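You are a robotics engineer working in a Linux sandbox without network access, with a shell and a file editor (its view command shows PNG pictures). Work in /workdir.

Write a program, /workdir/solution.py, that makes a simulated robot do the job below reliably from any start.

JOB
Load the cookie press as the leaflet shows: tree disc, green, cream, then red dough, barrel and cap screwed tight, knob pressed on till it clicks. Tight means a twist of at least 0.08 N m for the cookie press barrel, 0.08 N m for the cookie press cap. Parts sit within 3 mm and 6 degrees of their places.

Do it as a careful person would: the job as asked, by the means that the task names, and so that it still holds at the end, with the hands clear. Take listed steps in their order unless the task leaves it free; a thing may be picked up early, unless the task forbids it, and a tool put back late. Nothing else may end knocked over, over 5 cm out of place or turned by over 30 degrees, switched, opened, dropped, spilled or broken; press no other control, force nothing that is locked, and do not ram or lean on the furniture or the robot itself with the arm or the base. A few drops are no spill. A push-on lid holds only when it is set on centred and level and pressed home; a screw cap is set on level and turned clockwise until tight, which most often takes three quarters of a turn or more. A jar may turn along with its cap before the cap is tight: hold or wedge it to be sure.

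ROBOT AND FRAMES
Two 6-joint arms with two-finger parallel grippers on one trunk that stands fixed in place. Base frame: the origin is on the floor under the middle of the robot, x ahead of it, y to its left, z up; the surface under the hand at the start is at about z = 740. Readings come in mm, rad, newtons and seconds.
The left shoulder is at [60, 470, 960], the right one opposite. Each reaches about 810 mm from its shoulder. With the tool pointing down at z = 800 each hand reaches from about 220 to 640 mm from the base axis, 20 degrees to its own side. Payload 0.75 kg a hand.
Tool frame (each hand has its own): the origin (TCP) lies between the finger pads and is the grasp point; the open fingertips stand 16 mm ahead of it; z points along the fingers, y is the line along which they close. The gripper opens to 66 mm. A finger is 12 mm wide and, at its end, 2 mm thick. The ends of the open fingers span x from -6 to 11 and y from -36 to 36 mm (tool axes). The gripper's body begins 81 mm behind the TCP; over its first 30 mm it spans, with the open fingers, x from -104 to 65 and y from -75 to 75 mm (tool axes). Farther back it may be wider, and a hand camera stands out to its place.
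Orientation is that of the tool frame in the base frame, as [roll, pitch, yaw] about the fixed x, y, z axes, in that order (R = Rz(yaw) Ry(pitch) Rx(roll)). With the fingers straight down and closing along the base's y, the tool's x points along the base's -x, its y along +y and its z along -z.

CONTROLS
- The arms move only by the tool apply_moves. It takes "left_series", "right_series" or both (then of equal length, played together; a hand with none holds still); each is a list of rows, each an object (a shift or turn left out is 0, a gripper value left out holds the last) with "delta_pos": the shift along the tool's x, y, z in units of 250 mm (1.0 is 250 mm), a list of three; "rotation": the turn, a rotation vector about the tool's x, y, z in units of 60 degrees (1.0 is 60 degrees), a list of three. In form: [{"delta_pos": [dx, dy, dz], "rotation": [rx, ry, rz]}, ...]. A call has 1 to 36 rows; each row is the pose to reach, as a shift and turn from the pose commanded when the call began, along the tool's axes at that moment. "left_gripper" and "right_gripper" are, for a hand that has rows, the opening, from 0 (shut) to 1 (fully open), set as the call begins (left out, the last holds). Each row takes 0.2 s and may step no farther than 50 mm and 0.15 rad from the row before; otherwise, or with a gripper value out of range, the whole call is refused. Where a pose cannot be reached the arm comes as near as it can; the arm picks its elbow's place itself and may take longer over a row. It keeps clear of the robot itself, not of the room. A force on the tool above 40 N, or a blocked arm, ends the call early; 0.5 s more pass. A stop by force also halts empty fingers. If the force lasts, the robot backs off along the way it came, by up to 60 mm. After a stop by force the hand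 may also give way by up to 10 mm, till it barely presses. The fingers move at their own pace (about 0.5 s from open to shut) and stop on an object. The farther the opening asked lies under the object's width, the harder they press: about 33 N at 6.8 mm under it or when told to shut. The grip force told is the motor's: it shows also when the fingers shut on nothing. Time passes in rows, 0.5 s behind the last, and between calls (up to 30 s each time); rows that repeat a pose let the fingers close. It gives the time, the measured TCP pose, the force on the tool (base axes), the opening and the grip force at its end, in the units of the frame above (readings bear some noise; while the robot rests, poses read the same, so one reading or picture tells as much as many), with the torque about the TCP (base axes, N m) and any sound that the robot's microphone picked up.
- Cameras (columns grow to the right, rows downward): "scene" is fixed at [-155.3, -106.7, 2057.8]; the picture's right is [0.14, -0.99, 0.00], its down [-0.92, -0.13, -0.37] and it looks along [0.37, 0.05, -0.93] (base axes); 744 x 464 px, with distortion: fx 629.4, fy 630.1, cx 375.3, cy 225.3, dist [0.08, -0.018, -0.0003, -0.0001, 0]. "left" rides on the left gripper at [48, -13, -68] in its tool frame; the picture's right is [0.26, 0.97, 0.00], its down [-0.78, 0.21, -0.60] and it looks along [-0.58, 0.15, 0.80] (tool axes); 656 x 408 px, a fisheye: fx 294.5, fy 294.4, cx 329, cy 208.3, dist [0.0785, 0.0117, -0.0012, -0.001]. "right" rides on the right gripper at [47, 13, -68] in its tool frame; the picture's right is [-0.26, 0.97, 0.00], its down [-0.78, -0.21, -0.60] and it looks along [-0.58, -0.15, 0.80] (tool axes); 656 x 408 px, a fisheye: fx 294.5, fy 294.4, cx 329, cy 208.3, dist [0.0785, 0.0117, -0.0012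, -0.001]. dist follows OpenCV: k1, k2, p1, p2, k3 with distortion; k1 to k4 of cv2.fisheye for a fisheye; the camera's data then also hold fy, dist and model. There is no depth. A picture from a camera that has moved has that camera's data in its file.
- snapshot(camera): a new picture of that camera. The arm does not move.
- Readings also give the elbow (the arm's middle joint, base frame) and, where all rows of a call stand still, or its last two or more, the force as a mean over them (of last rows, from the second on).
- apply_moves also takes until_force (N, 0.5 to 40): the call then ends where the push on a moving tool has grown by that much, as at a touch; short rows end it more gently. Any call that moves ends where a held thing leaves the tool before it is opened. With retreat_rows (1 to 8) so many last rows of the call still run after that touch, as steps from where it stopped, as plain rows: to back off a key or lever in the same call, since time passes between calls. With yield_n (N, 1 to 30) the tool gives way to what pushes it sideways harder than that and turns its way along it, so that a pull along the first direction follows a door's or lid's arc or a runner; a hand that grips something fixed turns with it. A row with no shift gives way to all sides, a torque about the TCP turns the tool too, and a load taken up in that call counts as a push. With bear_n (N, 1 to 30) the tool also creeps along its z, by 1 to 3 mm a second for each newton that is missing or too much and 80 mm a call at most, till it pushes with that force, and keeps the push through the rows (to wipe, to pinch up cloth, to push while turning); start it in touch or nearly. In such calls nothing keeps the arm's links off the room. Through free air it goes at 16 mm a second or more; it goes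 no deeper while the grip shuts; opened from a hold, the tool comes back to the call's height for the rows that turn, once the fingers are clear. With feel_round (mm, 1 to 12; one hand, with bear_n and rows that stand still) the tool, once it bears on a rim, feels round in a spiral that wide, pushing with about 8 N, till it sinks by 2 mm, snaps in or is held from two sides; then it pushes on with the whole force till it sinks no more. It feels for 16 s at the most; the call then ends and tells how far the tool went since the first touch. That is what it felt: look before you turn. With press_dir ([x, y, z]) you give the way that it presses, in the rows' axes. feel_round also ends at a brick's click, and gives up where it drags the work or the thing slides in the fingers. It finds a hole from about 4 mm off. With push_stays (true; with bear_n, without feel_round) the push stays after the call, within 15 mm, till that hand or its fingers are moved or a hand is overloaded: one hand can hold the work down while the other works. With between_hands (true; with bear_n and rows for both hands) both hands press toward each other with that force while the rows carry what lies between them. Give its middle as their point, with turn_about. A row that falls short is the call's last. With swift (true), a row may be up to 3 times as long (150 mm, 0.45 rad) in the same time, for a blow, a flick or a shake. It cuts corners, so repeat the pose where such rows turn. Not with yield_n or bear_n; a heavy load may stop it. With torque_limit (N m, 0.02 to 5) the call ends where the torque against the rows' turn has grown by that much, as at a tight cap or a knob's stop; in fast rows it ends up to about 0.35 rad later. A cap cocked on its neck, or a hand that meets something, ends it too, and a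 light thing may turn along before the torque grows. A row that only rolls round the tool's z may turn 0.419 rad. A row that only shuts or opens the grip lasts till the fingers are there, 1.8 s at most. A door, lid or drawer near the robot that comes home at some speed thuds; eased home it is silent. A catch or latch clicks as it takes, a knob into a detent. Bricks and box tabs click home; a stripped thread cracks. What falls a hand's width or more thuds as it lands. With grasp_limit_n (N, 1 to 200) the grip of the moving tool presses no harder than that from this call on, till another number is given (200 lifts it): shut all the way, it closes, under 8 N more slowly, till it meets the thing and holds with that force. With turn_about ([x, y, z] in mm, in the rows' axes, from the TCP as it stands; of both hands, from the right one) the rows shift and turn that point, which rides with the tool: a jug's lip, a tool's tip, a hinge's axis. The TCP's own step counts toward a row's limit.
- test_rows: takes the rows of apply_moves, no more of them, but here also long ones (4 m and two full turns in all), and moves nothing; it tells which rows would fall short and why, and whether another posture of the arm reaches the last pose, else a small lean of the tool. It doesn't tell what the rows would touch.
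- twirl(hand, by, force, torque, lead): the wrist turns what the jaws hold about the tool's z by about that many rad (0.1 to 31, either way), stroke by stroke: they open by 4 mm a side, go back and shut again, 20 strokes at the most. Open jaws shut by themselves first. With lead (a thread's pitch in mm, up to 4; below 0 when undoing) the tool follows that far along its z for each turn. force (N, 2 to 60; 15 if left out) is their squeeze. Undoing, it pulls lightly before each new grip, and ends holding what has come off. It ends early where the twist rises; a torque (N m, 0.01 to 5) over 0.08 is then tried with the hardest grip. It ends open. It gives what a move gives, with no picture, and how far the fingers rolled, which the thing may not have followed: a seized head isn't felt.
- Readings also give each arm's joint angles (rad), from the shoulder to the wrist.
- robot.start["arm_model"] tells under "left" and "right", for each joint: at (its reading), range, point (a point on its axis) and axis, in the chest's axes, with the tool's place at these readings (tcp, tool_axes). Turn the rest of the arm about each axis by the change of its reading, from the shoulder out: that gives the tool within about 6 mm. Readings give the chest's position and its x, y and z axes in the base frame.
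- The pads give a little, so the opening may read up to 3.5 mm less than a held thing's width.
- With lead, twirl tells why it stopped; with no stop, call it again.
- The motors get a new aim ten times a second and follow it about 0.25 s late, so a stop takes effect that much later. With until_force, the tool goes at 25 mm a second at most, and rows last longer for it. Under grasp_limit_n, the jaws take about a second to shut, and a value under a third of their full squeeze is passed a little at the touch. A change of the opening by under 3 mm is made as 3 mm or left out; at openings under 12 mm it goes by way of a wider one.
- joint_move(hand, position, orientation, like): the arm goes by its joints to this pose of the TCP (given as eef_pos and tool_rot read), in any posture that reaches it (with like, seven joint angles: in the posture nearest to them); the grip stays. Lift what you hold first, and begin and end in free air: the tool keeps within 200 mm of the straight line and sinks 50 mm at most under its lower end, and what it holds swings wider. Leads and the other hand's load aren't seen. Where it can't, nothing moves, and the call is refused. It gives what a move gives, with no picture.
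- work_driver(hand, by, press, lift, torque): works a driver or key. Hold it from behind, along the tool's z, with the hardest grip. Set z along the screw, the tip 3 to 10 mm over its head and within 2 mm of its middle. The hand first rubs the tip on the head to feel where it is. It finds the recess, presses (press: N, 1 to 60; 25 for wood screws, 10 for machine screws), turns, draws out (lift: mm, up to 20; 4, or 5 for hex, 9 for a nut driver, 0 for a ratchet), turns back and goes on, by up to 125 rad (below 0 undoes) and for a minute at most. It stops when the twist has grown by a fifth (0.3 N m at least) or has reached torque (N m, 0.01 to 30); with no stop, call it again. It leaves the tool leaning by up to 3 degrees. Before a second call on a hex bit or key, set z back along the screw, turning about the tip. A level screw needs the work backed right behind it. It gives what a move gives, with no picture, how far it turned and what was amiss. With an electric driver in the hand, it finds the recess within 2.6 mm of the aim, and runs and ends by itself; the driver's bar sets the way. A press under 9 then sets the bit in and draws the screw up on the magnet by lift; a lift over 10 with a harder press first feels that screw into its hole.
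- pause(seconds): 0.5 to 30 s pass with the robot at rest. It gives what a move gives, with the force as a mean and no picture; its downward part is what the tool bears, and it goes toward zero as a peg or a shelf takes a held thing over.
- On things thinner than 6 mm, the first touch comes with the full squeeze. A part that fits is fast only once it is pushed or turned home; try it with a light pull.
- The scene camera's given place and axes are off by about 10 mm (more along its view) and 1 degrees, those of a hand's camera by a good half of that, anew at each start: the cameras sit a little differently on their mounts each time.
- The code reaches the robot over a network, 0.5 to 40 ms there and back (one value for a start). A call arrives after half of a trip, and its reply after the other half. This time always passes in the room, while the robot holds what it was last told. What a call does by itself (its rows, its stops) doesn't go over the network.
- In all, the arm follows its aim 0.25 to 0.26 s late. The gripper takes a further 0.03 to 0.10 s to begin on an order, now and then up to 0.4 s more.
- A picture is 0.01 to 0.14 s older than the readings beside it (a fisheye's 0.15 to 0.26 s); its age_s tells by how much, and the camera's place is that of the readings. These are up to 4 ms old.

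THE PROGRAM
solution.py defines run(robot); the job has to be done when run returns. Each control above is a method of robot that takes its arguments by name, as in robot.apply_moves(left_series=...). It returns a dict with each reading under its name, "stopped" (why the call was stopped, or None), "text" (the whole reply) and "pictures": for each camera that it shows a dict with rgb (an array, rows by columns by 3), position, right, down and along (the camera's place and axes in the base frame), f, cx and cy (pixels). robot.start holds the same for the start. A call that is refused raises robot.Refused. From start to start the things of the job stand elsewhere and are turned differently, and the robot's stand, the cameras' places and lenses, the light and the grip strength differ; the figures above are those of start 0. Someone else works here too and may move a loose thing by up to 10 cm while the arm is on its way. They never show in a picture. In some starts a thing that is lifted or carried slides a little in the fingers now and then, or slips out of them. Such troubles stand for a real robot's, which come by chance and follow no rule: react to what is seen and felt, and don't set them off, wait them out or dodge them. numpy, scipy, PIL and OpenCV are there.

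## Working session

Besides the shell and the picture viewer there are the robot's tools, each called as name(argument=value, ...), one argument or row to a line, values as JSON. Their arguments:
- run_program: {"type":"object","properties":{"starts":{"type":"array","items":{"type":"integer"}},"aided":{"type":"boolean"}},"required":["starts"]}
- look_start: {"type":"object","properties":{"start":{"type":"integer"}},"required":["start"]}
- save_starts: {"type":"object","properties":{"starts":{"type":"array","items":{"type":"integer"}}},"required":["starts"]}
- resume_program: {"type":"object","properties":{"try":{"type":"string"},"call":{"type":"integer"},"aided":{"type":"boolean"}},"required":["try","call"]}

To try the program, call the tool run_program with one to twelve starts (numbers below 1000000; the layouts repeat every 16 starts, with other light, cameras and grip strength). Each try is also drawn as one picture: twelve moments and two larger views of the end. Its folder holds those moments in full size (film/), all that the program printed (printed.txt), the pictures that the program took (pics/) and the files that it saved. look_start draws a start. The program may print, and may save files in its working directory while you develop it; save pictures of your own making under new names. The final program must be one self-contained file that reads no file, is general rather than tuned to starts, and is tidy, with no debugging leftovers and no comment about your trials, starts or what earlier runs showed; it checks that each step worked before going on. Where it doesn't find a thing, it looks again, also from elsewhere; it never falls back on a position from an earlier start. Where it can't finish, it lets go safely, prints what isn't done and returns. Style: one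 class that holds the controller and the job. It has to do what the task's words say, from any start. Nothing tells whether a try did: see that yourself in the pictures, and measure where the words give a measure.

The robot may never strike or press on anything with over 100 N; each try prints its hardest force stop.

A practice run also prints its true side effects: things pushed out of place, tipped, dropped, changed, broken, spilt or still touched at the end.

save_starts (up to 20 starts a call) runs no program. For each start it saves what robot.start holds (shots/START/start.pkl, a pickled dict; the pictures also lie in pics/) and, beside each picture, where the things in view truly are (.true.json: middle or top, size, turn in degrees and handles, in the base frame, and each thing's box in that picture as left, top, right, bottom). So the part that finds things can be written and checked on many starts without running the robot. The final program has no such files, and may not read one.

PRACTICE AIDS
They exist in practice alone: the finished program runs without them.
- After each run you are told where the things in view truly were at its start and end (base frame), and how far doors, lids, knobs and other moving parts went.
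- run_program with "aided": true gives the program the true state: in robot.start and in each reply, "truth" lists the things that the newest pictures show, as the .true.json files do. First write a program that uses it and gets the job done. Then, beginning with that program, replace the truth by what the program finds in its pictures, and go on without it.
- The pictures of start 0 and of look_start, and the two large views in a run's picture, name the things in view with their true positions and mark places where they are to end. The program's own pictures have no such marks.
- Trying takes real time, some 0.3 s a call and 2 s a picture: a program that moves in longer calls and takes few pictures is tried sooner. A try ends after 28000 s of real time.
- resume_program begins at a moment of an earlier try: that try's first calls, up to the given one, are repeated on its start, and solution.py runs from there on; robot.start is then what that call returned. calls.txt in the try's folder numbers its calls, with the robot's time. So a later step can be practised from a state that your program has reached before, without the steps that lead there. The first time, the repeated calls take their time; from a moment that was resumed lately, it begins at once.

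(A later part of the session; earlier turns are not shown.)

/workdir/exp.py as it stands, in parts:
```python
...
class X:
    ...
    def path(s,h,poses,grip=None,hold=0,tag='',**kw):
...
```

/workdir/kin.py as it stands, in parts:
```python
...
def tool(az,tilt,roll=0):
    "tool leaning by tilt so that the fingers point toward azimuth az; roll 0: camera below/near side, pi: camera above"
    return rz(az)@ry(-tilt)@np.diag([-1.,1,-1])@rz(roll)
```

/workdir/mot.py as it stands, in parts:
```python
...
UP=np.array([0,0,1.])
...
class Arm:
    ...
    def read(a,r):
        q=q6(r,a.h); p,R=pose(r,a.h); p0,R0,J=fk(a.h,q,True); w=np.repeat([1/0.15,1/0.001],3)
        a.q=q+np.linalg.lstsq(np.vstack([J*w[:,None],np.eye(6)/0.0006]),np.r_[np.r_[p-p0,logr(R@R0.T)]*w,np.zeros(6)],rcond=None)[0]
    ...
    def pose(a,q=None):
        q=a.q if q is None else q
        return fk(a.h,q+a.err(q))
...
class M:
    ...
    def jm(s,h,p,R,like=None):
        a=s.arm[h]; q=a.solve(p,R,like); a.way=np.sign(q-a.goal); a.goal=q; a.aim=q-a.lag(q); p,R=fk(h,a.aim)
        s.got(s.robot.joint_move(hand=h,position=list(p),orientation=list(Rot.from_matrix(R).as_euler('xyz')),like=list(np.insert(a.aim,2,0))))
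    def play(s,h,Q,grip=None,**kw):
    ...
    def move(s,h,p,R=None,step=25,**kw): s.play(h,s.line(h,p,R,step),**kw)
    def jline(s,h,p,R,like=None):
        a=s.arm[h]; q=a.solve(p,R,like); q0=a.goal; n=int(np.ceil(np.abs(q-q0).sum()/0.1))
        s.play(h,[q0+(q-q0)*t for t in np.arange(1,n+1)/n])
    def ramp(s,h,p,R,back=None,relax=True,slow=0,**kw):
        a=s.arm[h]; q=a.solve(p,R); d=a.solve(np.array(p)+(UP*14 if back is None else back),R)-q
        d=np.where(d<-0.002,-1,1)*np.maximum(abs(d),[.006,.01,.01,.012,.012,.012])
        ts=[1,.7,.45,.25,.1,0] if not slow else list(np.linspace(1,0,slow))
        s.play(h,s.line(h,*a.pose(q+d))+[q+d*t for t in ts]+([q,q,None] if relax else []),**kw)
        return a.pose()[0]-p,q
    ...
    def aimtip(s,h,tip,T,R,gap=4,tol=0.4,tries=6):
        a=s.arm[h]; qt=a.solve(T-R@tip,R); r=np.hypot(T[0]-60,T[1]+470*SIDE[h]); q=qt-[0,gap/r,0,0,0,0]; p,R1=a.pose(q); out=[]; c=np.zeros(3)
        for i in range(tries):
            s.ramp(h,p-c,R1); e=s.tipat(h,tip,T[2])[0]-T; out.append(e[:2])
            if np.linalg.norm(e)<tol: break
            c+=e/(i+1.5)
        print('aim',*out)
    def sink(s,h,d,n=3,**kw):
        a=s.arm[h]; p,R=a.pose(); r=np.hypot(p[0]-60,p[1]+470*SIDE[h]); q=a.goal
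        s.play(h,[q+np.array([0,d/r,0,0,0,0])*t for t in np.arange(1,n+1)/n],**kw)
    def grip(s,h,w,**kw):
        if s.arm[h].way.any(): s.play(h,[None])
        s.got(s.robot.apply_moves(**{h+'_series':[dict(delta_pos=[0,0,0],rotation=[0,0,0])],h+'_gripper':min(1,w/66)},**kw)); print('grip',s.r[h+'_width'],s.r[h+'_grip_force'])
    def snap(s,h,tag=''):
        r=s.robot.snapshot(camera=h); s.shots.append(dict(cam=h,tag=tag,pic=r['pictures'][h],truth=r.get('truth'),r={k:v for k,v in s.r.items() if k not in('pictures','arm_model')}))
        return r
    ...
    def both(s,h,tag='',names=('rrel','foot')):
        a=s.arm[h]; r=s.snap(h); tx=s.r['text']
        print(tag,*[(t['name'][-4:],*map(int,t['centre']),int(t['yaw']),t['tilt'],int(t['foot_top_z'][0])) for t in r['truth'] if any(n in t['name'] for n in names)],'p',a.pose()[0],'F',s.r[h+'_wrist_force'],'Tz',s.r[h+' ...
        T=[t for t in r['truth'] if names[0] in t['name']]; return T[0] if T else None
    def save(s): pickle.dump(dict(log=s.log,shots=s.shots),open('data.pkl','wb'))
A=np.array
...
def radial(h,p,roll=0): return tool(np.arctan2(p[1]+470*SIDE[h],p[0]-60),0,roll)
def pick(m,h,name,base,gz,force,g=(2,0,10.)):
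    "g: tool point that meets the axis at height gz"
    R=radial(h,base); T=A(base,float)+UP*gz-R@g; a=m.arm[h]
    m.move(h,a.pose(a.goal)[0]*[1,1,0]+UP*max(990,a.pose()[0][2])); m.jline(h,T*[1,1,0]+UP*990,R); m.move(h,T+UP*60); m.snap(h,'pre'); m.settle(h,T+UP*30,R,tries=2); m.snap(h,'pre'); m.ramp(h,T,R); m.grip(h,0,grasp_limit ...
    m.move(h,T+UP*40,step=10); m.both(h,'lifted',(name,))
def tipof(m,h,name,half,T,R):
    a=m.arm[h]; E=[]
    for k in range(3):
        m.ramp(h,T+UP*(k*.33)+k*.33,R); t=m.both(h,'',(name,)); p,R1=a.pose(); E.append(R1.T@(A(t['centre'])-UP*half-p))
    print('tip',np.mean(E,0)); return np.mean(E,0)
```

```bash
cd /workdir; cat kin.py; cat vis.py; cat shapes.py
```

```text
import numpy as np
from scipy.spatial.transform import Rotation as Rot
SIDE={'left':-1.0,'right':1.0}
LO=np.array([-3.054,-1.815,0.035,-3.054,-1.8326,-3.054]); HI=np.array([3.054,1.2217,3.1067,3.054,2.199,3.054])
def rz(a): c,s=np.cos(a),np.sin(a); return np.array([[c,-s,0],[s,c,0],[0,0,1.]])
def ry(a): c,s=np.cos(a),np.sin(a); return np.array([[c,0,s],[0,1.,0],[-s,0,c]])
def rx(a): c,s=np.cos(a),np.sin(a); return np.array([[1.,0,0],[0,c,-s],[0,s,c]])
def fk(h,q,full=False):
    s=SIDE[h]; S=np.array([60,-470*s,960.])
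    R1=rz(s*q[0]); R2=R1@ry(q[1]); E=S+R2@[59.55,0,300]; R3=R2@ry(q[2]); W=E+R3@[0,0,300]
    R4=R3@rz(s*q[3]); R5=R4@ry(q[4]); R=R5@rz(s*q[5]); p=W+R@[0,0,199.8]
    if full:
        ax=np.array([s*R1[:,2],R1[:,1],R1[:,1],s*R3[:,2],R4[:,1],s*R[:,2]]); pt=np.array([S,S,E,W,W,W])
        J=np.vstack([np.cross(ax,p-pt).T,ax.T])
        return p,R,J
    return p,R
def ik(h,p,R,like=None):
    s=SIDE[h]; S=np.array([60,-470*s,960.]); w=p-R[:,2]*199.8-S
    q0=s*np.arctan2(w[1],w[0]); r=np.hypot(w[0],w[1]); d=np.hypot(r,w[2]); a=np.hypot(59.55,300); off=np.arctan2(59.55,300)
    c=(d*d-a*a-300**2)/(2*a*300)
    if abs(c)>1: return None
    b=np.arccos(c); q2=b+off
    q1=np.arctan2(r,w[2])-np.arctan2(300*np.sin(b),a+300*np.cos(b))-off
    M=(rz(s*q0)@ry(q1+q2)).T@R
    q4=np.arccos(np.clip(M[2,2],-1,1)); q3=np.arctan2(M[1,2],M[0,2]); q5=np.arctan2(M[2,1],-M[2,0])
    wr=lambda x:(x+np.pi)%(2*np.pi)-np.pi
    c=[np.array([q0,q1,q2,s*q3,q4,s*q5]),np.array([q0,q1,q2,wr(s*q3+np.pi),-q4,wr(s*q5+np.pi)])]
    if like is None: like=np.array([0,0,0,0,1,0.])
    return min(c,key=lambda q:np.abs(q-like)[3:].sum())
def q6(r,h): return np.delete(np.array(r[h+'_joint angles'],float),2)
def pose(r,h): return np.array(r[h+'_eef_pos'],float), Rot.from_euler('xyz',r[h+'_tool_rot']).as_matrix()
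def down(yaw=0): return rz(yaw)@np.diag([-1.,1,-1])
def tool(az,tilt,roll=0):
    "tool leaning by tilt so that the fingers point toward azimuth az; roll 0: camera below/near side, pi: camera above"
    return rz(az)@ry(-tilt)@np.diag([-1.,1,-1])@rz(roll)
import numpy as np, cv2
from scipy.spatial.transform import Rotation as Rot
from scipy.ndimage import map_coordinates
def rotv(w): return cv2.Rodrigues(np.asarray(w,float))[0]
class Cam:
    def __init__(s,pic):
        s.rgb=np.asarray(pic['rgb'],np.float32)
        R=np.array([pic['right'],pic['down'],pic['along']],float).T
        u,_,v=np.linalg.svd(R); s.R=u@v; s.t=np.array(pic['position'],float)
        s.f=np.array([pic['f'],pic.get('fy',pic['f'])]); s.c=np.array([pic['cx'],pic['cy']]); s.k=np.array(pic['dist'],float); s.fish=pic['model']=='fisheye'
        s.sm=cv2.GaussianBlur(s.rgb,(0,0),0.7)
    def pix(s,C):
        if s.fish:
            r=np.hypot(C[...,0],C[...,1])+1e-9; th=np.arctan2(r,C[...,2]); t2=th*th; k=s.k
            g=th*(1+t2*(k[0]+t2*(k[1]+t2*(k[2]+t2*k[3]))))/r
            return C[...,:2]*g[...,None]*s.f+s.c
        x=C[...,0]/C[...,2]; y=C[...,1]/C[...,2]; r2=x*x+y*y; k=s.k; g=1+r2*(k[0]+r2*(k[1]+r2*k[4]))
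        return np.stack([x*g+2*k[2]*x*y+k[3]*(r2+2*x*x),y*g+k[2]*(r2+2*y*y)+2*k[3]*x*y],-1)*s.f+s.c
    def project(s,P): return s.pix((np.asarray(P,float)-s.t)@s.R)
    def ray(s,uv):
        m=(np.asarray(uv,float)-s.c)/s.f; d=np.linalg.norm(m,axis=-1)+1e-9; th=d.copy(); k=s.k
        for _ in range(8):
            t2=th*th; th=d/(1+t2*(k[0]+t2*(k[1]+t2*(k[2]+t2*k[3]))))
        return np.concatenate([m*(np.sin(th)/d)[...,None],np.cos(th)[...,None]],-1)@s.R.T
    def sample(s,uv,img=None):
        return cv2.remap(s.sm if img is None else img,uv[...,0].astype(np.float32),uv[...,1].astype(np.float32),cv2.INTER_LINEAR,borderMode=cv2.BORDER_REPLICATE)
    def inside(s,uv,m=3):
        h,w=s.rgb.shape[:2]
        return (uv[:,0]>m)&(uv[:,0]<w-1-m)&(uv[:,1]>m)&(uv[:,1]<h-1-m)&(np.linalg.norm(uv-s.c,axis=1)<335-m)
def edges(cam,uv,n,L,sig=None):
    "best edge offset along normals n; returns offset,strength"
    ts=np.arange(-L-1,L+1.01,0.5); S=cam.sample(uv[:,None]+ts[None,:,None]*n[:,None])
    G=np.linalg.norm(S[:,4:]-S[:,:-4],axis=2)/2; t=ts[2:-2]
    pk=(G[:,1:-1]>=G[:,:-2])&(G[:,1:-1]>=G[:,2:])
    sc=np.where(pk,np.sqrt(G[:,1:-1])*np.exp(-0.5*(t[1:-1]/(sig or L*0.6))**2),0)
    i=sc.argmax(1)+1; r=np.arange(len(uv)); a,b,c=G[r,i-1],G[r,i],G[r,i+1]
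    return t[i]+0.25*(a-c)/np.minimum(a-2*b+c,-1e-6), np.where(sc.max(1)>0,b,0)
class Shape:
    def __init__(s,prof,crease=()):
        s.p=np.array(prof,float); s.crease=set(crease); s.h=s.p[:,1].max(); s.r=s.p[:,0].max()
        g=np.zeros((int(s.h*8)+17,int(s.r*8)+17),np.uint8)
        cv2.fillPoly(g,[np.round(np.c_[np.where(s.p[:,0]==0,-2,s.p[:,0])*8,s.p[:,1]*8+8]).astype(np.int32)],1)
        s.grid=cv2.erode(g,np.ones((3,3),np.uint8))>0
    def hidden(s,P,eye):
        d=eye-P; d/=np.linalg.norm(d,axis=1)[:,None]
        Q=P[:,None]+d[:,None]*np.arange(0.7,np.hypot(2*s.r,s.h),0.8)[None,:,None]
        i=np.clip((Q[...,2]*8+8.5).astype(int),0,s.grid.shape[0]-1); j=np.minimum((np.hypot(Q[...,0],Q[...,1])*8+.5).astype(int),s.grid.shape[1]-1)
        return s.grid[i,j].any(1)
    def outline(s,eye,step=2.0,clear=False):
        "rows: vertex a, vertex b, blend, angle, kind(0 crease,1 rim silhouette,2 side)"
        p=s.p; d=np.roll(p,-1,0)-p; ln=np.linalg.norm(d,axis=1); N=np.c_[d[:,1],-d[:,0]]/ln[:,None]
        er=np.hypot(eye[0],eye[1]); ea=np.arctan2(eye[1],eye[0]); out=[]
        for i,(r,z) in enumerate(p):
            j=(i+1)%len(p)
            if r>0:
                a=np.arange(0,2*np.pi,step/r); f=lambda n:n[0]*(er*np.cos(a-ea)-r)+n[1]*(eye[2]-z)>0
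                f0,f1=f(N[i-1]),f(N[i]); sil=f0!=f1; k=sil|((f0|f1|clear)&(i in s.crease))
                out.append(np.c_[np.full((k.sum(),3),[i,i,0]),a[k],sil[k]])
            if abs(N[i,0])>0.05 and r+p[j,0]>0 and ln[i]>step:
                c=(r-N[i,1]*(eye[2]-z)/N[i,0])/max(er,1e-6)
                if abs(c)<1:
                    b=(np.arange(int(ln[i]/step))+.5)/int(ln[i]/step)
                    for sg in (-1,1): out.append(np.c_[np.full((len(b),2),[i,j]),b,np.full((len(b),2),[ea+sg*np.arccos(c),2])])
        o=np.vstack(out); P,T=s.points(o)
        return o if clear else o[~s.hidden(P,eye)]
    def points(s,o,p=None):
        p=s.p if p is None else p
        A,B=p[o[:,0].astype(int)],p[o[:,1].astype(int)]; m=A+(B-A)*o[:,2:3]; c,n=np.cos(o[:,3]),np.sin(o[:,3]); d=B-A
        T=np.where(o[:,4:5]==2,np.c_[d[:,0]*c,d[:,0]*n,d[:,1]],np.c_[-n,c,0*c])
        return np.c_[m[:,0]*c,m[:,0]*n,m[:,1]],T/np.linalg.norm(T,axis=1)[:,None]
def normals(cam,P,T):
    uv=cam.project(P); t=cam.project(P+T*0.1)-uv; t/=np.linalg.norm(t,axis=1)[:,None]+1e-12
    return uv,np.c_[-t[:,1],t[:,0]]
def draw(cam,uvs,scale=2,crop=None):
    im=cv2.resize(cam.rgb.astype(np.uint8),None,fx=scale,fy=scale,interpolation=cv2.INTER_CUBIC)
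    for k,uv in enumerate(uvs):
        for u in uv:
            if np.isfinite(u).all() and abs(u).max()<3000: cv2.circle(im,tuple(int(round(v)) for v in ((u+.5)*scale-.5)),1 if scale>2.5 else 0,[(0,255,0),(255,0,255),(255,255,0),(0,255,255),(255,0,0)][k%5],-1)
    if crop is not None: im=im[max(0,int(crop[1]*scale)):int(crop[3]*scale),max(0,int(crop[0]*scale)):int(crop[2]*scale)]
    return im
def sheet(ims,out,cols=3,size=None):
    if size: ims=[cv2.resize(i,size,interpolation=cv2.INTER_AREA) for i in ims]
    h=max(i.shape[0] for i in ims); w=max(i.shape[1] for i in ims)
    W=np.zeros((h*((len(ims)+cols-1)//cols),w*min(cols,len(ims)),3),np.uint8)
    for k,i in enumerate(ims): W[h*(k//cols):h*(k//cols)+i.shape[0],w*(k%cols):w*(k%cols)+i.shape[1]]=i
    cv2.imwrite(out,W[...,::-1])
from vis import *
def arc(r,z,rad,a0,a1,n=3): return [(r+rad*np.cos(a),z+rad*np.sin(a)) for a in np.radians(np.linspace(a0,a1,n))]
SH=dict(
 foot=Shape([(18,0),(34,0),(34,3),(26.5,10),(26.5,28),(25,28),(23.5,26),(23.5,10),(18,10)],crease=[2,4,7,8]),
 cap=Shape([(23.5,0),(27.5,0),(27.5,18),(11,18),(11,26),(6.5,26),(6.5,15),(23.5,15)],crease=[2,3,4,5]),
 dough=Shape([(0,0),(16.7,0),(18.2,1.5),(18.2,26.5),(16.7,28),(0,28)]),
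 disc=Shape([(0,0),(23,0),(23,3),(0,3)]),
 knob=Shape([(0,0),(13,0),(13,15),(17,15),(20,18),(20,25),(18.5,28),(15,29),(0,29)]),
 plunger=Shape([(0,0),(19.2,0),(19.2,10),(6,10),(6,98),(4.5,100),(0,100)],crease=[2,3,5]),
 barrel=Shape([(20,0),(22.6,0),(22.6,125),(20,125)],crease=[1,2]))
def kind(n):
    for k in SH:
        if k in n: return k
FING=np.array([[8.9,2.03,15.5],[18.5,21.3,-31],[8.9,0.05,15.5],[-0.74,0,15.3],[-17.45,4.55,-31]])
def finger_mask(c,Rt,pt,w,grow=4):
    "c posed in the same frame as the tool (Rt,pt)"
    m=np.zeros(c.rgb.shape[:2],np.uint8)
    for sg in (-1,1):
        for hull in ([[8.9,2,15.5],[8.9,0,15.5],[-.8,0,15.5],[-.8,2,15.5],[20,23,-36],[20,4,-36],[-19,4.5,-36],[-19,23,-36]],[[20,23,-36],[20,4,-36],[-19,4.5,-36],[-19,23,-36],[27,26,-44],[27,5,-44],[27,26,-56],[27,5,-56],[-27,6,-60],[-27,28,-60]]):
            H=np.array(hull,float); i,j=np.triu_indices(len(H),1); H=np.concatenate([H[i]+(H[j]-H[i])*t for t in np.linspace(0,1,6)])
            P=(H+[0,w/2,0])*[1,sg,1]; uv=c.project(P@Rt.T+pt)
            cv2.fillConvexPoly(m,cv2.convexHull(np.clip(uv,-2000,2000).astype(np.int32)),1)
    return cv2.dilate(m,np.ones((2*grow+1,)*2,np.uint8))>0
```

```bash
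cd /workdir; python3 - <<'E'
s=open('mot.py').read()
old=s[s.index("def pick("):s.index("def tipof")]
new='''def pick(m,h,name,base,gz,force,g=(2,0,10.)):
    "g: tool point that meets the axis at height gz"
    R=radial(h,base); T=A(base,float)+UP*gz-R@g; a=m.arm[h]
    m.move(h,a.pose(a.goal)[0]*[1,1,0]+UP*max(990,a.pose()[0][2])); m.jline(h,T*[1,1,0]+UP*990,R)
    for k in range(4):
        m.move(h,T+UP*(70 if k==0 else 40),R); r=m.snap(h,'pre'); t=[t for t in r['truth'] if name in t['name']]
        if not t: t=[t for t in m.snap('scene','pre')['truth'] if name in t['name']]
        c=A(t[0]['centre'],float); moved=np.hypot(*(c-base)[:2])>1.5; base=A([c[0],c[1],base[2]]); R=radial(h,base); T=base+UP*gz-R@g
        if k and not moved: break
    m.ramp(h,T,R); m.grip(h,0,grasp_limit_n=force); m.grip(h,0)
    m.move(h,T+UP*40,step=10); m.both(h,'lifted',(name,))
'''
open('mot.py','w').write(s.replace(old,new))
E
cat runs/023_start16/printed.txt | head -40
```

```text
settle [ 1.  -0.7 -1.2] [ 0.5 -0.3 -0.2] trim [-1.9  4.9 -3.1 -3.7  1.5  1.4]
grip 33.0 5.9
grip 31.9 3.0
lifted ('ough', 285, -285, 805, 69, 0, 791) p [ 287.1 -285.3  822.3] F [-0.7, 0.0, -8.4] Tz -0.08 lag5 7   
 ('ough', 295, -54, 917, 91, 1, 902) p [296.3 -52.4 934.7] F [-4.9, -8.4, -3.1] Tz -0.03 lag5 0   
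 ('ough', 296, -54, 917, 91, 1, 903) p [297.1 -51.4 935.3] F [-0.6, -2.6, -1.9] Tz 0.0 lag5 1   
 ('ough', 296, -53, 918, 91, 0, 904) p [296.8 -50.9 936.4] F [-4.4, -6.8, -2.7] Tz 0.0 lag5 -1   
tip [ 2.3 -0.2 32.2]
aim [-0.5 -0.7] [-0.6  1.2] [-0.4  0.8] [-0.5 -0.3] [-0.2  0.5] [ 0. -1.]
hover ('ough', 298, -51, 909, 91, 0, 895) ('rrel', 298, -51, 827, -89, 0, 764) p [299.2 -49.4 927.1] F [1.6, 0.8, 0.3] Tz 0.01 lag5 -2   
in ('ough', 297, -52, 898, 91, 1, 884) ('rrel', 298, -51, 827, -89, 0, 764) p [298.2 -49.4 916.4] F [-1.5, -2.9, 2.4] Tz -0.01 lag5 -2   
grip 60.0 0.1
open ('ough', 298, -53, 778, 87, 0, 764) ('rrel', 298, -51, 827, -89, 0, 764) p [297.6 -50.3 915.8] F [-1.0, -1.0, 0.9] Tz 0.02 lag5 -2   
heard: thud
up ('ough', 298, -53, 778, 87, 0, 764) ('rrel', 298, -51, 827, -89, 0, 764) p [296.9 -52.1 937. ] F [0.3, 0.6, -5.8] Tz -0.01 lag5 -2   
settle [-0.4  1.1 -0.3] [-0.6 -0.9 -0.5] trim [-2.3  5.4 -1.4 -0.3 -0.5 -1.1]
grip 0.0 0.1
grip 0.0 0.1
lifted ('ough', 223, -379, 764, 76, 0, 750) p [ 310.4 -346.9  822.8] F [-1.1, -1.7, -6.5] Tz -0.08 lag5 3   
 ('ough', 223, -379, 764, 76, 0, 750) p [296.8 -50.9 935. ] F [0.1, 0.4, 0.6] Tz 0.02 lag5 -1   
 ('ough', 223, -379, 764, 76, 0, 750) p [297.  -51.5 936.2] F [-0.2, -0.7, 1.0] Tz 0.0 lag5 -2   
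 ('ough', 223, -379, 764, 76, 0, 750) p [298.8 -51.  936.7] F [3.4, 6.1, 1.0] Tz 0.05 lag5 -2   
tip [322.1 -96.4 186. ]
Traceback (most recent call last):
  File "solution.py", line 9, in run
    tip=tipof(m,h,name,14,S+UP*45,R); m.aimtip(h,tip,S,R); m.both(h,'hover',(name,'rrel')); m.sink(h,11); m.both(h,'in',(name,'rrel')); m.grip(h,60); m.both(h,'open',(name,'rrel'))
                                      ~~~~~~~~^^^^^^^^^^^
  File "/workdir/mot.py", line 80, in aimtip
    a=s.arm[h]; qt=a.solve(T-R@tip,R); r=np.hypot(T[0]-60,T[1]+470*SIDE[h]); q=qt-[0,gap/r,0,0,0,0]; p,R1=a.pose(q); out=[]; c=np.zeros(3)
                   ~~~~~~~^^^^^^^^^^^
  File "/workdir/mot.py", line 25, in solve
    if q is None: raise RuntimeError('out of reach')
                  ^^^^^^^^^^^^^^^^^^^^^^^^^^^^^^^^^^
RuntimeError: out of reach
```

resume_program(
  try="021_start16",
  call=161,
  aided=true,
)

```text
start 16: the program ran to its end; ended at 459 s after 172 calls; force stops 0; side effects: press cap is still touched; picture: runs/024_start16/film.png
truly, at the start (base frame, mm): cookie press foot middle [456.0, 66.0, 764.0], turned 44.0 degrees; tree disc middle [284.0, 237.0, 761.0], turned -50.0 degrees; chilled green dough middle [286.0, -287.0, 764.0], turned 69.0 degrees; chilled cream dough middle [223.0, -379.0, 764.0], turned 76.0 degrees; chilled red dough middle [367.0, -135.0, 764.0], turned -33.0 degrees; cookie press plunger middle [502.0, -222.0, 800.0], turned -163.0 degrees; cookie press barrel middle [499.0, 208.0, 772.0], turned 123.0 degrees; cookie press cap middle [447.0, -356.0, 763.0], turned 107.0 degrees; cookie press knob middle [405.0, 321.0, 764.0], turned -21.0 degrees; flower disc middle [285.0, 152.0, 761.0], turned -50.0 degrees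; blue work board middle [356.0, -7.0, 750.0], turned -90.0 degrees; star disc middle [283.0, 322.0, 761.0], turned -50.0 degrees; cookie press leaflet middle [685.0, 18.0, 873.0], turned -89.0 degrees
truly, at the end (base frame, mm): cookie press foot middle [297.0, -52.0, 764.0], turned -57.0 degrees; tree disc middle [297.0, -51.0, 762.0], turned -151.0 degrees; chilled green dough middle [297.0, -54.0, 778.0], turned 91.0 degrees; chilled cream dough middle [297.0, -52.0, 806.0], turned 112.0 degrees; chilled red dough middle [297.0, -52.0, 834.0], turned -20.0 degrees; cookie press plunger middle [297.0, -52.0, 898.0], turned -132.0 degrees; cookie press barrel middle [297.0, -52.0, 827.0], turned -89.0 degrees; cookie press cap middle [297.0, -52.0, 896.0], turned 151.0 degrees; cookie press knob middle [406.0, 321.0, 764.0], turned -21.0 degrees; blue work board middle [356.0, -7.0, 750.0], turned -90.0 degrees; flower disc middle [285.0, 152.0, 761.0], turned -50.0 degrees; star disc middle [284.0, 322.0, 761.0], turned -50.0 degrees; cookie press leaflet middle [685.0, 18.0, 873.0], turned -89.0 degrees
F [0.6, 2.0, -3.5] Tz -0.03 lag5 -3   
 ('nger', 298, -51, 948, -132, 0, 898) p [298.7 -50.4 997.8] F [5.2, 9.3, 1.8] Tz 0.0 lag5 1   
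 ('nger', 298, -51, 949, -132, 0, 898) p [299.3 -50.4 998.2] F [2.2, 4.5, -1.7] Tz 0.0 lag5 -2   
tip [ 0.5  0.9 99.6]
aim [ 1.2 -0.7] [0.2 0.3]
hover ('nger', 298, -51, 940, -132, 0, 890) ('rrel', 298, -51, 827, -89, 0, 764) p [298.9 -50.5 989.3] F [5.3, 8.3, -0.5] Tz -0.01 lag5 0   
in ('nger', 297, -51, 933, -132, 1, 883) ('rrel', 298, -51, 827, -89, 0, 764) p [298.6 -50.  982.6] F [-4.5, -8.8, -3.1] Tz 0.0 lag5 0   
down ('nger', 298, -51, 901, -132, 1, 851) ('rrel', 298, -51, 827, -89, 0, 764) p [298.4 -50.2 950.8] F [1.0, 2.3, 3.8] Tz -0.04 lag5 -1   
grip 39.5 0.1
up ('nger', 297, -51, 898, -132, 0, 848) ('rrel', 298, -51, 827, -89, 0, 764) p [298.4 -51.5 996.4] F [0.6, 0.9, -6.4] Tz 0.01 lag5 0   
 ('nger', 297, -51, 898, -132, 0, 848) p [298.4 -51.5 996.4] F [0.6, 0.9, -6.4] Tz 0.01 lag5 0   
{'name': 'cookie press plunger', 'centre': [297.0, -51.0, 898.0], 'size': [39.0, 38.0, 100.0], 'yaw': -132.0, 'tilt': 0, 'foot_top_z': [848.0, 948.0]}
grip 54.3 27.1
grip 54.3 27.4
lifted (' cap', 447, -355, 801, 107, 0, 788) p [ 447.6 -356.3  808.2] F [-1.2, 0.7, -7.8] Tz 0.03 lag5 2   
 (' cap', 297, -51, 975, 151, 0, 961) p [297.  -51.3 983.4] F [0.9, 2.3, 1.0] Tz 0.03 lag5 -2   
 (' cap', 298, -51, 975, 151, 0, 961) p [297.9 -51.4 983.1] F [-0.7, -4.1, -2.6] Tz 0.0 lag5 -6   
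 (' cap', 298, -51, 976, 151, 1, 962) p [297.6 -51.6 984.5] F [-2.8, -6.7, -3.5] Tz -0.05 lag5 -6   
tip [-0.6  0.  21.3]
aim [ 0.3 -1.1] [-0.2 -0.7] [0.2 0.5] [ 0.1 -0.4] [ 0.4 -0.2] [ 0. -0.]
hover ('nger', 297, -51, 898, -132, 0, 848) (' cap', 297, -51, 965, 151, 2, 951) p [296.7 -51.5 973.6] F [-1.4, -2.3, -1.3] Tz 0.03 lag5 -3   
aim [ 0.1 -1.2] [ 0.4 -0.4] [0.3 1. ] [-0.3  0.1]
in ('nger', 297, -51, 898, -132, 0, 848) (' cap', 297, -51, 938, 151, 1, 924) p [296.3 -51.5 946.8] F [-4.9, -7.6, -1.5] Tz 0.01 lag5 1   
down ('nger', 297, -51, 898, -132, 0, 848) ('rrel', 298, -51, 827, -89, 0, 764) (' cap', 297, -51, 910, 151, 0, 897) p [296.6 -51.8 918.9] F [0.9, 2.1, 4.6] Tz -0.02 lag5 6   
aim [-0.1 -0.4]
in ('nger', 297, -51, 898, -132, 0, 848) ('rrel', 298, -51, 827, -89, 0, 764) (' cap', 298, -52, 898, 151, 1, 885) p [297.4 -52.3 906.9] F [-1.8, -3.7, 1.8] Tz 0.01 lag5 1   
in ('nger', 297, -52, 898, -132, 0, 848) ('rrel', 297, -52, 827, -89, 0, 764) (' cap', 297, -52, 896, 151, 0, 883) p [296.8 -52.3 904.9] F [-2.1, -2.5, 6.9] Tz 0.0 lag5 0
```

```bash
cd /workdir; tail -5 runs/024_start16/calls.txt; wc -l runs/024_start16/calls.txt; cat > solution.py <<'E'
import sys; sys.path.insert(0,'/workdir')
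from mot import *
def run(robot):
    m=M(robot); h='right'; a=m.arm[h]; S=A([297,-52,889.])
    try:
        m.grip(h,66); m.jm(h,a.pose()[0]+UP*40,a.pose()[1]); m.snap(h,'capon')
        for k in range(3):
            t=m.both(h,'up',(' cap','rrel','foot')); t=[x for x in m.shots[-1]['truth'] if ' cap' in x['name']][0]
            R=tool(1.05,0,-2.6); T=A(t['centre'])-UP*13+UP*10-R@[1,0,10.]
            m.jm(h,T+UP*60,R); m.ramp(h,T,R); m.grip(h,0,grasp_limit_n=200)
            a.push=8; a.way=A([0,1,1,0,0,0.]); m.play(h,[a.goal]*2)
            for j in range(4):
                q=a.goal; m.play(h,[q+A([0,0,0,0,0,1.3])*t for t in np.arange(1,9)/8]); t=m.both(h,'turn',(' cap','rrel','foot'))
            a.push=0; m.play(h,[None]); m.grip(h,66); m.move(h,T+UP*60)
        m.both(h,'up',(' cap','rrel','foot'))
    finally: m.save()
E
```

```text
329 456.3 s apply_moves
330 457.4 s apply_moves
331 457.4 s snapshot
332 458.6 s apply_moves
333 458.6 s snapshot
333 runs/024_start16/calls.txt
```

resume_program(
  try="024_start16",
  call=332,
  aided=true,
)

```text
start 16: the program ran to its end; ended at 521 s after 52 calls; force stops 0; side effects: none; picture: runs/025_start16/film.png
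truly, at the start (base frame, mm): cookie press foot middle [456.0, 66.0, 764.0], turned 44.0 degrees; tree disc middle [284.0, 237.0, 761.0], turned -50.0 degrees; chilled green dough middle [286.0, -287.0, 764.0], turned 69.0 degrees; chilled cream dough middle [223.0, -379.0, 764.0], turned 76.0 degrees; chilled red dough middle [367.0, -135.0, 764.0], turned -33.0 degrees; cookie press plunger middle [502.0, -222.0, 800.0], turned -163.0 degrees; cookie press barrel middle [499.0, 208.0, 772.0], turned 123.0 degrees; cookie press cap middle [447.0, -356.0, 763.0], turned 107.0 degrees; cookie press knob middle [405.0, 321.0, 764.0], turned -21.0 degrees; flower disc middle [285.0, 152.0, 761.0], turned -50.0 degrees; blue work board middle [356.0, -7.0, 750.0], turned -90.0 degrees; star disc middle [283.0, 322.0, 761.0], turned -50.0 degrees; cookie press leaflet middle [685.0, 18.0, 873.0], turned -89.0 degrees
truly, at the end (base frame, mm): cookie press foot middle [294.0, -56.0, 764.0], turned 137.0 degrees; chilled green dough middle [294.0, -55.0, 778.0], turned -74.0 degrees; chilled cream dough middle [293.0, -56.0, 806.0], turned -53.0 degrees; cookie press plunger middle [294.0, -56.0, 898.0], turned 63.0 degrees; cookie press barrel middle [294.0, -56.0, 827.0], turned 106.0 degrees; cookie press cap middle [294.0, -56.0, 890.0], turned -15.0 degrees; cookie press knob middle [406.0, 321.0, 764.0], turned -21.0 degrees; blue work board middle [356.0, -7.0, 750.0], turned -90.0 degrees; flower disc middle [285.0, 152.0, 761.0], turned -50.0 degrees; star disc middle [284.0, 322.0, 761.0], turned -50.0 degrees; cookie press leaflet middle [685.0, 18.0, 873.0], turned -89.0 degrees
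rel', 297, -52, 827, -89, 0, 764) (' cap', 297, -52, 895, 3, 0, 882) p [295.9 -53.2 900.8] F [0.3, 1.7, 11.9] Tz 0.03 lag5 -11   
turn ('foot', 297, -52, 764, -57, 0, 750) ('rrel', 297, -52, 827, -89, 0, 764) (' cap', 297, -52, 894, -72, 0, 881) p [295.9 -53.1 900.2] F [-1.7, -1.7, 7.4] Tz 0.01 lag5 -4   
turn ('foot', 297, -52, 764, -58, 0, 750) ('rrel', 297, -52, 827, -89, 0, 764) (' cap', 297, -53, 894, -146, 0, 881) p [295.8 -53.5 899.7] F [1.0, 3.4, 10.1] Tz 0.03 lag5 -7   
grip 66.0 0.1
up ('foot', 297, -53, 764, -58, 0, 750) ('rrel', 297, -53, 827, -89, 0, 764) (' cap', 297, -53, 894, -147, 0, 881) p [296.9 -52.6 959.1] F [0.0, 0.8, -5.9] Tz -0.02 lag5 0   
grip 53.8 27.1
turn ('foot', 297, -53, 764, -58, 0, 750) ('rrel', 297, -53, 827, -89, 0, 764) (' cap', 297, -53, 893, 143, 0, 880) p [297.5 -56.4 898.1] F [4.7, 6.1, 14.4] Tz 0.1 lag5 -7   
turn ('foot', 297, -53, 764, -58, 0, 750) ('rrel', 297, -53, 827, -89, 0, 764) (' cap', 297, -53, 893, 69, 0, 880) p [294.3 -56.3 896.9] F [-1.5, -2.0, 10.9] Tz 0.07 lag5 -10   
turn ('foot', 297, -54, 764, -59, 0, 750) ('rrel', 297, -54, 827, -90, 0, 764) (' cap', 297, -54, 892, -5, 0, 879) p [293.3 -53.9 896.3] F [1.3, 3.3, 10.0] Tz 0.07 lag5 -8   
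turn ('foot', 298, -56, 764, -63, 1, 750) ('rrel', 297, -57, 827, -94, 1, 764) (' cap', 297, -57, 892, -80, 1, 878) p [296.2 -55.5 895.7] F [0.5, 1.4, 8.0] Tz 0.04 lag5 -6   
grip 66.0 0.1
up ('foot', 295, -56, 764, -63, 0, 750) ('rrel', 295, -56, 827, -94, 0, 764) (' cap', 295, -56, 891, -80, 0, 878) p [295.7 -53.6 957.2] F [0.0, 1.1, -5.2] Tz -0.05 lag5 -1   
grip 53.0 26.9
turn ('foot', 295, -56, 764, -63, 0, 750) ('rrel', 295, -56, 827, -94, 0, 764) (' cap', 295, -56, 891, -152, 0, 878) p [293.9 -57.1 896.4] F [-1.4, -2.0, 11.3] Tz -0.02 lag5 -8   
turn ('foot', 295, -58, 764, -73, 0, 750) ('rrel', 295, -58, 827, -105, 0, 764) (' cap', 295, -58, 890, 135, 0, 877) p [294.5 -58.3 895.9] F [0.1, -1.4, 11.2] Tz 0.21 lag5 -31   
turn ('foot', 292, -56, 764, -146, 0, 750) ('rrel', 292, -56, 827, -178, 0, 764) (' cap', 292, -56, 890, 62, 0, 877) p [291.7 -57.2 895.3] F [-0.9, -1.1, 12.0] Tz 0.25 lag5 -38   
turn ('foot', 293, -56, 764, 139, 0, 750) ('rrel', 293, -56, 827, 107, 0, 764) (' cap', 293, -56, 890, -13, 0, 877) p [292.5 -57.7 895.4] F [-0.1, -0.2, 13.0] Tz 0.3 lag5 -30   
grip 65.6 0.1
up ('foot', 294, -56, 764, 137, 0, 750) ('rrel', 294, -56, 827, 106, 0, 764) (' cap', 294, -56, 890, -15, 0, 877) p [293.6 -56.9 954.5] F [0.0, 0.5, -4.8] Tz -0.02 lag5 0
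```

```bash
cd /workdir; tail -3 runs/025_start16/calls.txt; cat > solution.py <<'E'
import sys; sys.path.insert(0,'/workdir')
from mot import *
def run(robot):
    m=M(robot); S=A([294,-56,948.])
    try:
        h='right'; a=m.arm[h]; m.jm(h,S+UP*70,radial(h,S)); m.snap(h,'rod'); m.jm(h,[300,-350,1000],radial(h,[300,-350]))
        h='left'; a=m.arm[h]; m.jm(h,[406,321,1000],radial(h,[406,321]))
        pick(m,h,'knob',[406,321,750],21,200,g=(2,0,8.)); P=A([380,-10,750.]); R=radial(h,P); m.move(h,P+UP*70,R); m.ramp(h,P+UP*21.5-R@[2,0,8.],R); m.grip(h,66); m.move(h,P+UP*70); m.both(h,'',('knob',)); m.jm(h,[300,350,1000],radial(h,[300,350]))
        h='right'; a=m.arm[h]; R=radial(h,P); m.jline(h,[380,-150,960],R); m.move(h,P+UP*150,R); T=P+UP*21-R@[2,0,8.]; m.move(h,T+UP*40,R); t=m.both(h,'',('knob',)); T=A(t['centre'])+UP*7-R@[2,0,8.]
        m.ramp(h,T,R); m.grip(h,0,grasp_limit_n=200); m.move(h,T+UP*150); m.move(h,[400,-150,1010]); R=radial(h,S); m.jline(h,S+UP*70,R)
        tip=tipof(m,h,'knob',14.5,S+UP*45,R); m.aimtip(h,tip,S,R); m.both(h,'hover',('knob','plunger'))
        for k in range(4): m.sink(h,4); m.both(h,'in',('knob','plunger','foot'))
    finally: m.save()
E
```

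```text
382 520.2 s apply_moves
383 521.3 s apply_moves
384 521.3 s snapshot
```

resume_program(
  try="025_start16",
  call=383,
  aided=true,
)

```text
start 16: the program ran to its end; ended at 588 s after 49 calls; force stops 2, the hardest at 45 N; side effects: none; picture: runs/026_start16/film.png
truly, at the start (base frame, mm): cookie press foot middle [456.0, 66.0, 764.0], turned 44.0 degrees; tree disc middle [284.0, 237.0, 761.0], turned -50.0 degrees; chilled green dough middle [286.0, -287.0, 764.0], turned 69.0 degrees; chilled cream dough middle [223.0, -379.0, 764.0], turned 76.0 degrees; chilled red dough middle [367.0, -135.0, 764.0], turned -33.0 degrees; cookie press plunger middle [502.0, -222.0, 800.0], turned -163.0 degrees; cookie press barrel middle [499.0, 208.0, 772.0], turned 123.0 degrees; cookie press cap middle [447.0, -356.0, 763.0], turned 107.0 degrees; cookie press knob middle [405.0, 321.0, 764.0], turned -21.0 degrees; flower disc middle [285.0, 152.0, 761.0], turned -50.0 degrees; blue work board middle [356.0, -7.0, 750.0], turned -90.0 degrees; star disc middle [283.0, 322.0, 761.0], turned -50.0 degrees; cookie press leaflet middle [685.0, 18.0, 873.0], turned -89.0 degrees
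truly, at the end (base frame, mm): cookie press foot middle [329.0, -24.0, 764.0], turned 133.0 degrees; tree disc middle [330.0, -25.0, 762.0], turned 40.0 degrees; chilled green dough middle [329.0, -22.0, 778.0], turned -79.0 degrees; chilled cream dough middle [329.0, -23.0, 806.0], turned -57.0 degrees; chilled red dough middle [330.0, -23.0, 834.0], turned 170.0 degrees; cookie press plunger middle [330.0, -23.0, 898.0], turned 58.0 degrees; cookie press barrel middle [329.0, -24.0, 827.0], turned 102.0 degrees; cookie press cap middle [329.0, -24.0, 890.0], turned -16.0 degrees; cookie press knob middle [382.0, -10.0, 764.0], turned -53.0 degrees; star disc middle [284.0, 322.0, 761.0], turned -50.0 degrees; flower disc middle [285.0, 152.0, 761.0], turned -50.0 degrees; blue work board middle [356.0, -7.0, 750.0], turned -90.0 degrees
 [408.5 320.1 817.2] F [-0.4, -0.2, -6.2] Tz -0.05 lag5 -2   
grip 66.0 0.0
 ('knob', 382, -10, 764, -54, 0, 750) p [379.   -8.1 813.4] F [0.1, -2.9, -4.5] Tz 0.01 lag5 2   
STOP stopped in row 3 (right hand): the force on the tool passed its limit at 45 N (the readings are from after the stop); the commanded pose is now the measured one
 ('knob', 382, -10, 764, -54, 0, 750) p [402.7  -8.  911.5] F [-7.8, -10.5, -1.1] Tz -0.03 lag5 -4 stopped in row 3 (right hand): the force on the tool passed its limit at 45 N (the readings are from after the stop); the commanded pose is now the measured one  
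stops so far: 1, the hardest at 45 N
stopped in row 3 (right hand): the force on the tool passed its limit at 45 N (the readings are from after the stop); the commanded pose is now the measured one
STOP stopped in row 6 (right hand): the force on the tool passed its limit at 40 N (the readings are from after the stop); the commanded pose is now the measured one
grip 0.0 20.8
 ('knob', 382, -10, 764, -53, 0, 750) p [294.5 -56.9 990.1] F [4.6, 7.4, 1.7] Tz -0.01 lag5 -12   
stops so far: 2, the hardest at 45 N
 ('knob', 382, -10, 764, -53, 0, 750) p [294.2 -56.9 988.3] F [0.4, 0.3, -2.8] Tz -0.04 lag5 -11   
stops so far: 2, the hardest at 45 N
 ('knob', 382, -10, 764, -53, 0, 750) p [295.9 -57.2 989.6] F [6.9, 10.0, 2.1] Tz 0.07 lag5 -11   
stops so far: 2, the hardest at 45 N
tip [-85.9 -52.9 239.1]
aim [ 0.1 -1.6] [-0.3  1. ] [ 1.3 -1.8] [0.1 0.2]
hover ('nger', 330, -23, 898, 58, 0, 848) ('knob', 382, -10, 764, -53, 0, 750) p [ 205.9 -105.  1187.3] F [5.1, 10.4, 9.4] Tz 0.07 lag5 -16   
stops so far: 2, the hardest at 45 N
in ('foot', 329, -24, 764, 133, 0, 750) ('nger', 330, -23, 898, 58, 0, 848) ('knob', 382, -10, 764, -53, 0, 750) p [ 206.6 -103.9 1183.6] F [-3.3, -9.7, -8.9] Tz 0.0 lag5 -15   
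stops so far: 2, the hardest at 45 N
in ('foot', 329, -24, 764, 133, 0, 750) ('nger', 330, -23, 898, 58, 0, 848) ('knob', 382, -10, 764, -53, 0, 750) p [ 207.4 -102.2 1181. ] F [1.5, 2.8, 7.0] Tz 0.01 lag5 -16   
stops so far: 2, the hardest at 45 N
in ('foot', 329, -24, 764, 133, 0, 750) ('nger', 330, -23, 898, 58, 0, 848) ('knob', 382, -10, 764, -53, 0, 750) p [ 208.1 -100.1 1177.2] F [-1.2, 0.6, 3.0] Tz 0.02 lag5 -15   
stops so far: 2, the hardest at 45 N
in ('foot', 329, -24, 764, 133, 0, 750) ('nger', 330, -23, 898, 58, 0, 848) ('knob', 382, -10, 764, -53, 0, 750) p [ 208.9  -98.2 1172.9] F [-1.2, -4.5, -1.6] Tz 0.0 lag5 -15   
stops so far: 2, the hardest at 45 N
```

```bash
cd /workdir; cat > solution.py <<'E'
import sys; sys.path.insert(0,'/workdir')
from mot import *
def run(robot):
    m=M(robot); S=A([294,-56,948.])
    try:
        h='right'; a=m.arm[h]; R=radial(h,S); m.jm(h,S+UP*30,R); T=S-UP*61-R@[1,0,10.]; m.ramp(h,T,R); m.grip(h,0,grasp_limit_n=200); m.move(h,T+UP*20,step=5); m.both(h,'carry',(' cap',))
        D=A([60,-200,0]); m.move(h,T+D+UP*20); m.ramp(h,T+D,R); m.grip(h,66); m.move(h,T+D+UP*120); t=m.both(h,'',('plunger',)); S=A(t['centre'])+UP*50
        m.jm(h,[300,-350,1050],radial(h,[300,-350]))
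        h='left'; a=m.arm[h]; m.jm(h,[406,321,1000],radial(h,[406,321]))
        pick(m,h,'knob',[406,321,750],21,200,g=(2,0,8.)); P=A([330,0,750.]); R=radial(h,P); m.move(h,P+UP*70,R); m.ramp(h,P+UP*21.5-R@[2,0,8.],R); m.grip(h,66); m.move(h,P+UP*70); m.both(h,'',('knob',)); m.jm(h,[300,350,1000],radial(h,[300,350]))
        h='right'; a=m.arm[h]; R=radial(h,P); m.move(h,[300,-150,1020]); m.move(h,P+UP*200,R); T=P+UP*21-R@[2,0,8.]; m.move(h,T+UP*40,R); t=m.both(h,'',('knob',)); T=A(t['centre'])+UP*7-R@[2,0,8.]
        m.ramp(h,T,R); m.grip(h,0,grasp_limit_n=200); m.move(h,T+UP*170); m.move(h,[300,-120,1010]); R=radial(h,S); m.jline(h,S+UP*70,R)
        tip=tipof(m,h,'knob',14.5,S+UP*45,R); m.aimtip(h,tip,S,R); m.both(h,'hover',('knob','plunger'))
        for k in range(4): m.sink(h,4); m.both(h,'in',('knob','plunger'))
    finally: m.save()
E
```

```text
(no output)
```

resume_program(
  try="025_start16",
  call=383,
  aided=true,
)

```text
start 16: the program ran to its end; ended at 595 s after 56 calls; force stops 0; side effects: press knob is still touched; picture: runs/027_start16/film.png
truly, at the start (base frame, mm): cookie press foot middle [456.0, 66.0, 764.0], turned 44.0 degrees; tree disc middle [284.0, 237.0, 761.0], turned -50.0 degrees; chilled green dough middle [286.0, -287.0, 764.0], turned 69.0 degrees; chilled cream dough middle [223.0, -379.0, 764.0], turned 76.0 degrees; chilled red dough middle [367.0, -135.0, 764.0], turned -33.0 degrees; cookie press plunger middle [502.0, -222.0, 800.0], turned -163.0 degrees; cookie press barrel middle [499.0, 208.0, 772.0], turned 123.0 degrees; cookie press cap middle [447.0, -356.0, 763.0], turned 107.0 degrees; cookie press knob middle [405.0, 321.0, 764.0], turned -21.0 degrees; flower disc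 middle [285.0, 152.0, 761.0], turned -50.0 degrees; blue work board middle [356.0, -7.0, 750.0], turned -90.0 degrees; star disc middle [283.0, 322.0, 761.0], turned -50.0 degrees; cookie press leaflet middle [685.0, 18.0, 873.0], turned -89.0 degrees
truly, at the end (base frame, mm): cookie press foot middle [350.0, -255.0, 764.0], turned 137.0 degrees; chilled green dough middle [350.0, -254.0, 778.0], turned -75.0 degrees; chilled cream dough middle [349.0, -255.0, 806.0], turned -54.0 degrees; chilled red dough middle [350.0, -254.0, 833.0], turned 174.0 degrees; cookie press plunger middle [350.0, -255.0, 897.0], turned 63.0 degrees; cookie press barrel middle [350.0, -255.0, 827.0], turned 105.0 degrees; cookie press cap middle [350.0, -255.0, 890.0], turned -15.0 degrees; cookie press knob middle [351.0, -255.0, 951.0], turned -81.0 degrees; star disc middle [284.0, 322.0, 761.0], turned -50.0 degrees; flower disc middle [285.0, 152.0, 761.0], turned -50.0 degrees; blue work board middle [356.0, -7.0, 750.0], turned -90.0 degrees; cookie press leaflet middle [685.0, 18.0, 873.0], turned -89.0 degrees
grip 52.4 26.8
carry (' cap', 294, -58, 903, -15, 1, 889) p [294.1 -57.2 908.1] F [1.7, 0.6, -9.7] Tz -0.02 lag5 -3   
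grip 66.0 0.1
 ('nger', 350, -255, 898, 63, 0, 848) p [ 354.9 -255.2 1015.3] F [1.4, -0.5, -4.7] Tz 0.01 lag5 1   
grip 38.4 26.9
grip 38.4 26.9
lifted ('knob', 407, 322, 804, -21, 0, 790) p [407.9 320.1 817.2] F [-0.4, -0.4, -6.7] Tz -0.07 lag5 -2   
grip 66.0 0.1
 ('knob', 332, -2, 764, -58, 0, 750) p [329.9   0.7 816.1] F [2.3, -2.3, -6.3] Tz 0.0 lag5 -1   
 ('knob', 332, -2, 764, -58, 0, 750) p [330.5   1.8 820.2] F [1.0, 1.3, 3.9] Tz 0.0 lag5 -1   
grip 38.6 27.0
 ('knob', 346, -256, 977, -81, 1, 962) p [ 350.4 -255.8  991.2] F [3.9, 1.9, 2.5] Tz -0.01 lag5 -1   
 ('knob', 346, -256, 978, -81, 1, 963) p [ 350.5 -255.   992.5] F [-0.8, -2.1, -2.3] Tz -0.01 lag5 2   
 ('knob', 346, -256, 978, -81, 1, 963) p [ 350.5 -255.4  992.4] F [-2.9, -0.9, -3.7] Tz -0.04 lag5 -3   
tip [ 3.8  2.3 28.9]
aim [-0.2 -1.1] [0.8 0.1] [0. 0.]
hover ('nger', 350, -255, 898, 63, 0, 848) ('knob', 350, -255, 965, -81, 1, 950) p [ 354.3 -254.5  979.8] F [0.3, 0.8, -0.9] Tz 0.0 lag5 4   
in ('nger', 350, -255, 898, 63, 0, 848) ('knob', 351, -255, 961, -81, 1, 946) p [ 354.9 -254.3  975.7] F [-3.6, -2.3, 0.1] Tz -0.01 lag5 4   
in ('nger', 350, -255, 898, 63, 0, 848) ('knob', 351, -255, 957, -81, 1, 942) p [ 354.8 -253.8  971.3] F [-4.1, -3.6, -0.7] Tz -0.03 lag5 5   
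in ('nger', 350, -255, 898, 63, 0, 848) ('knob', 350, -255, 954, -81, 1, 939) p [ 354.6 -254.2  968.1] F [-3.9, -2.8, -1.0] Tz 0.02 lag5 5   
in ('nger', 350, -255, 897, 63, 0, 847) ('knob', 351, -255, 951, -81, 2, 935) p [ 354.7 -253.7  964.9] F [-4.2, -2.9, 0.7] Tz -0.01 lag5 5
```

```bash
cd /workdir; tail -3 runs/027_start16/calls.txt; cat > solution.py <<'E'
import sys; sys.path.insert(0,'/workdir')
from mot import *
def run(robot):
    m=M(robot)
    try:
        h='right'; a=m.arm[h]; p,R=a.pose(); m.jm(h,p+UP*1,R); a.way=A([0,1,1,0,0,0.])
        for f in [4,8,12,16,20,24,28,32,36]:
            a.push=f; m.play(h,[a.goal]*3); m.both(h,'push%d'%f,('knob','plunger'))
            if 'heard' in m.r['text']: break
        a.push=0; m.play(h,[None]); m.both(h,'rel',('knob','plunger')); m.grip(h,66); m.move(h,a.pose()[0]+UP*50);  m.both(h,'up',('knob','plunger'))
    finally: m.save()
E
```

```text
437 594.0 s snapshot
438 595.1 s apply_moves
439 595.1 s snapshot
```

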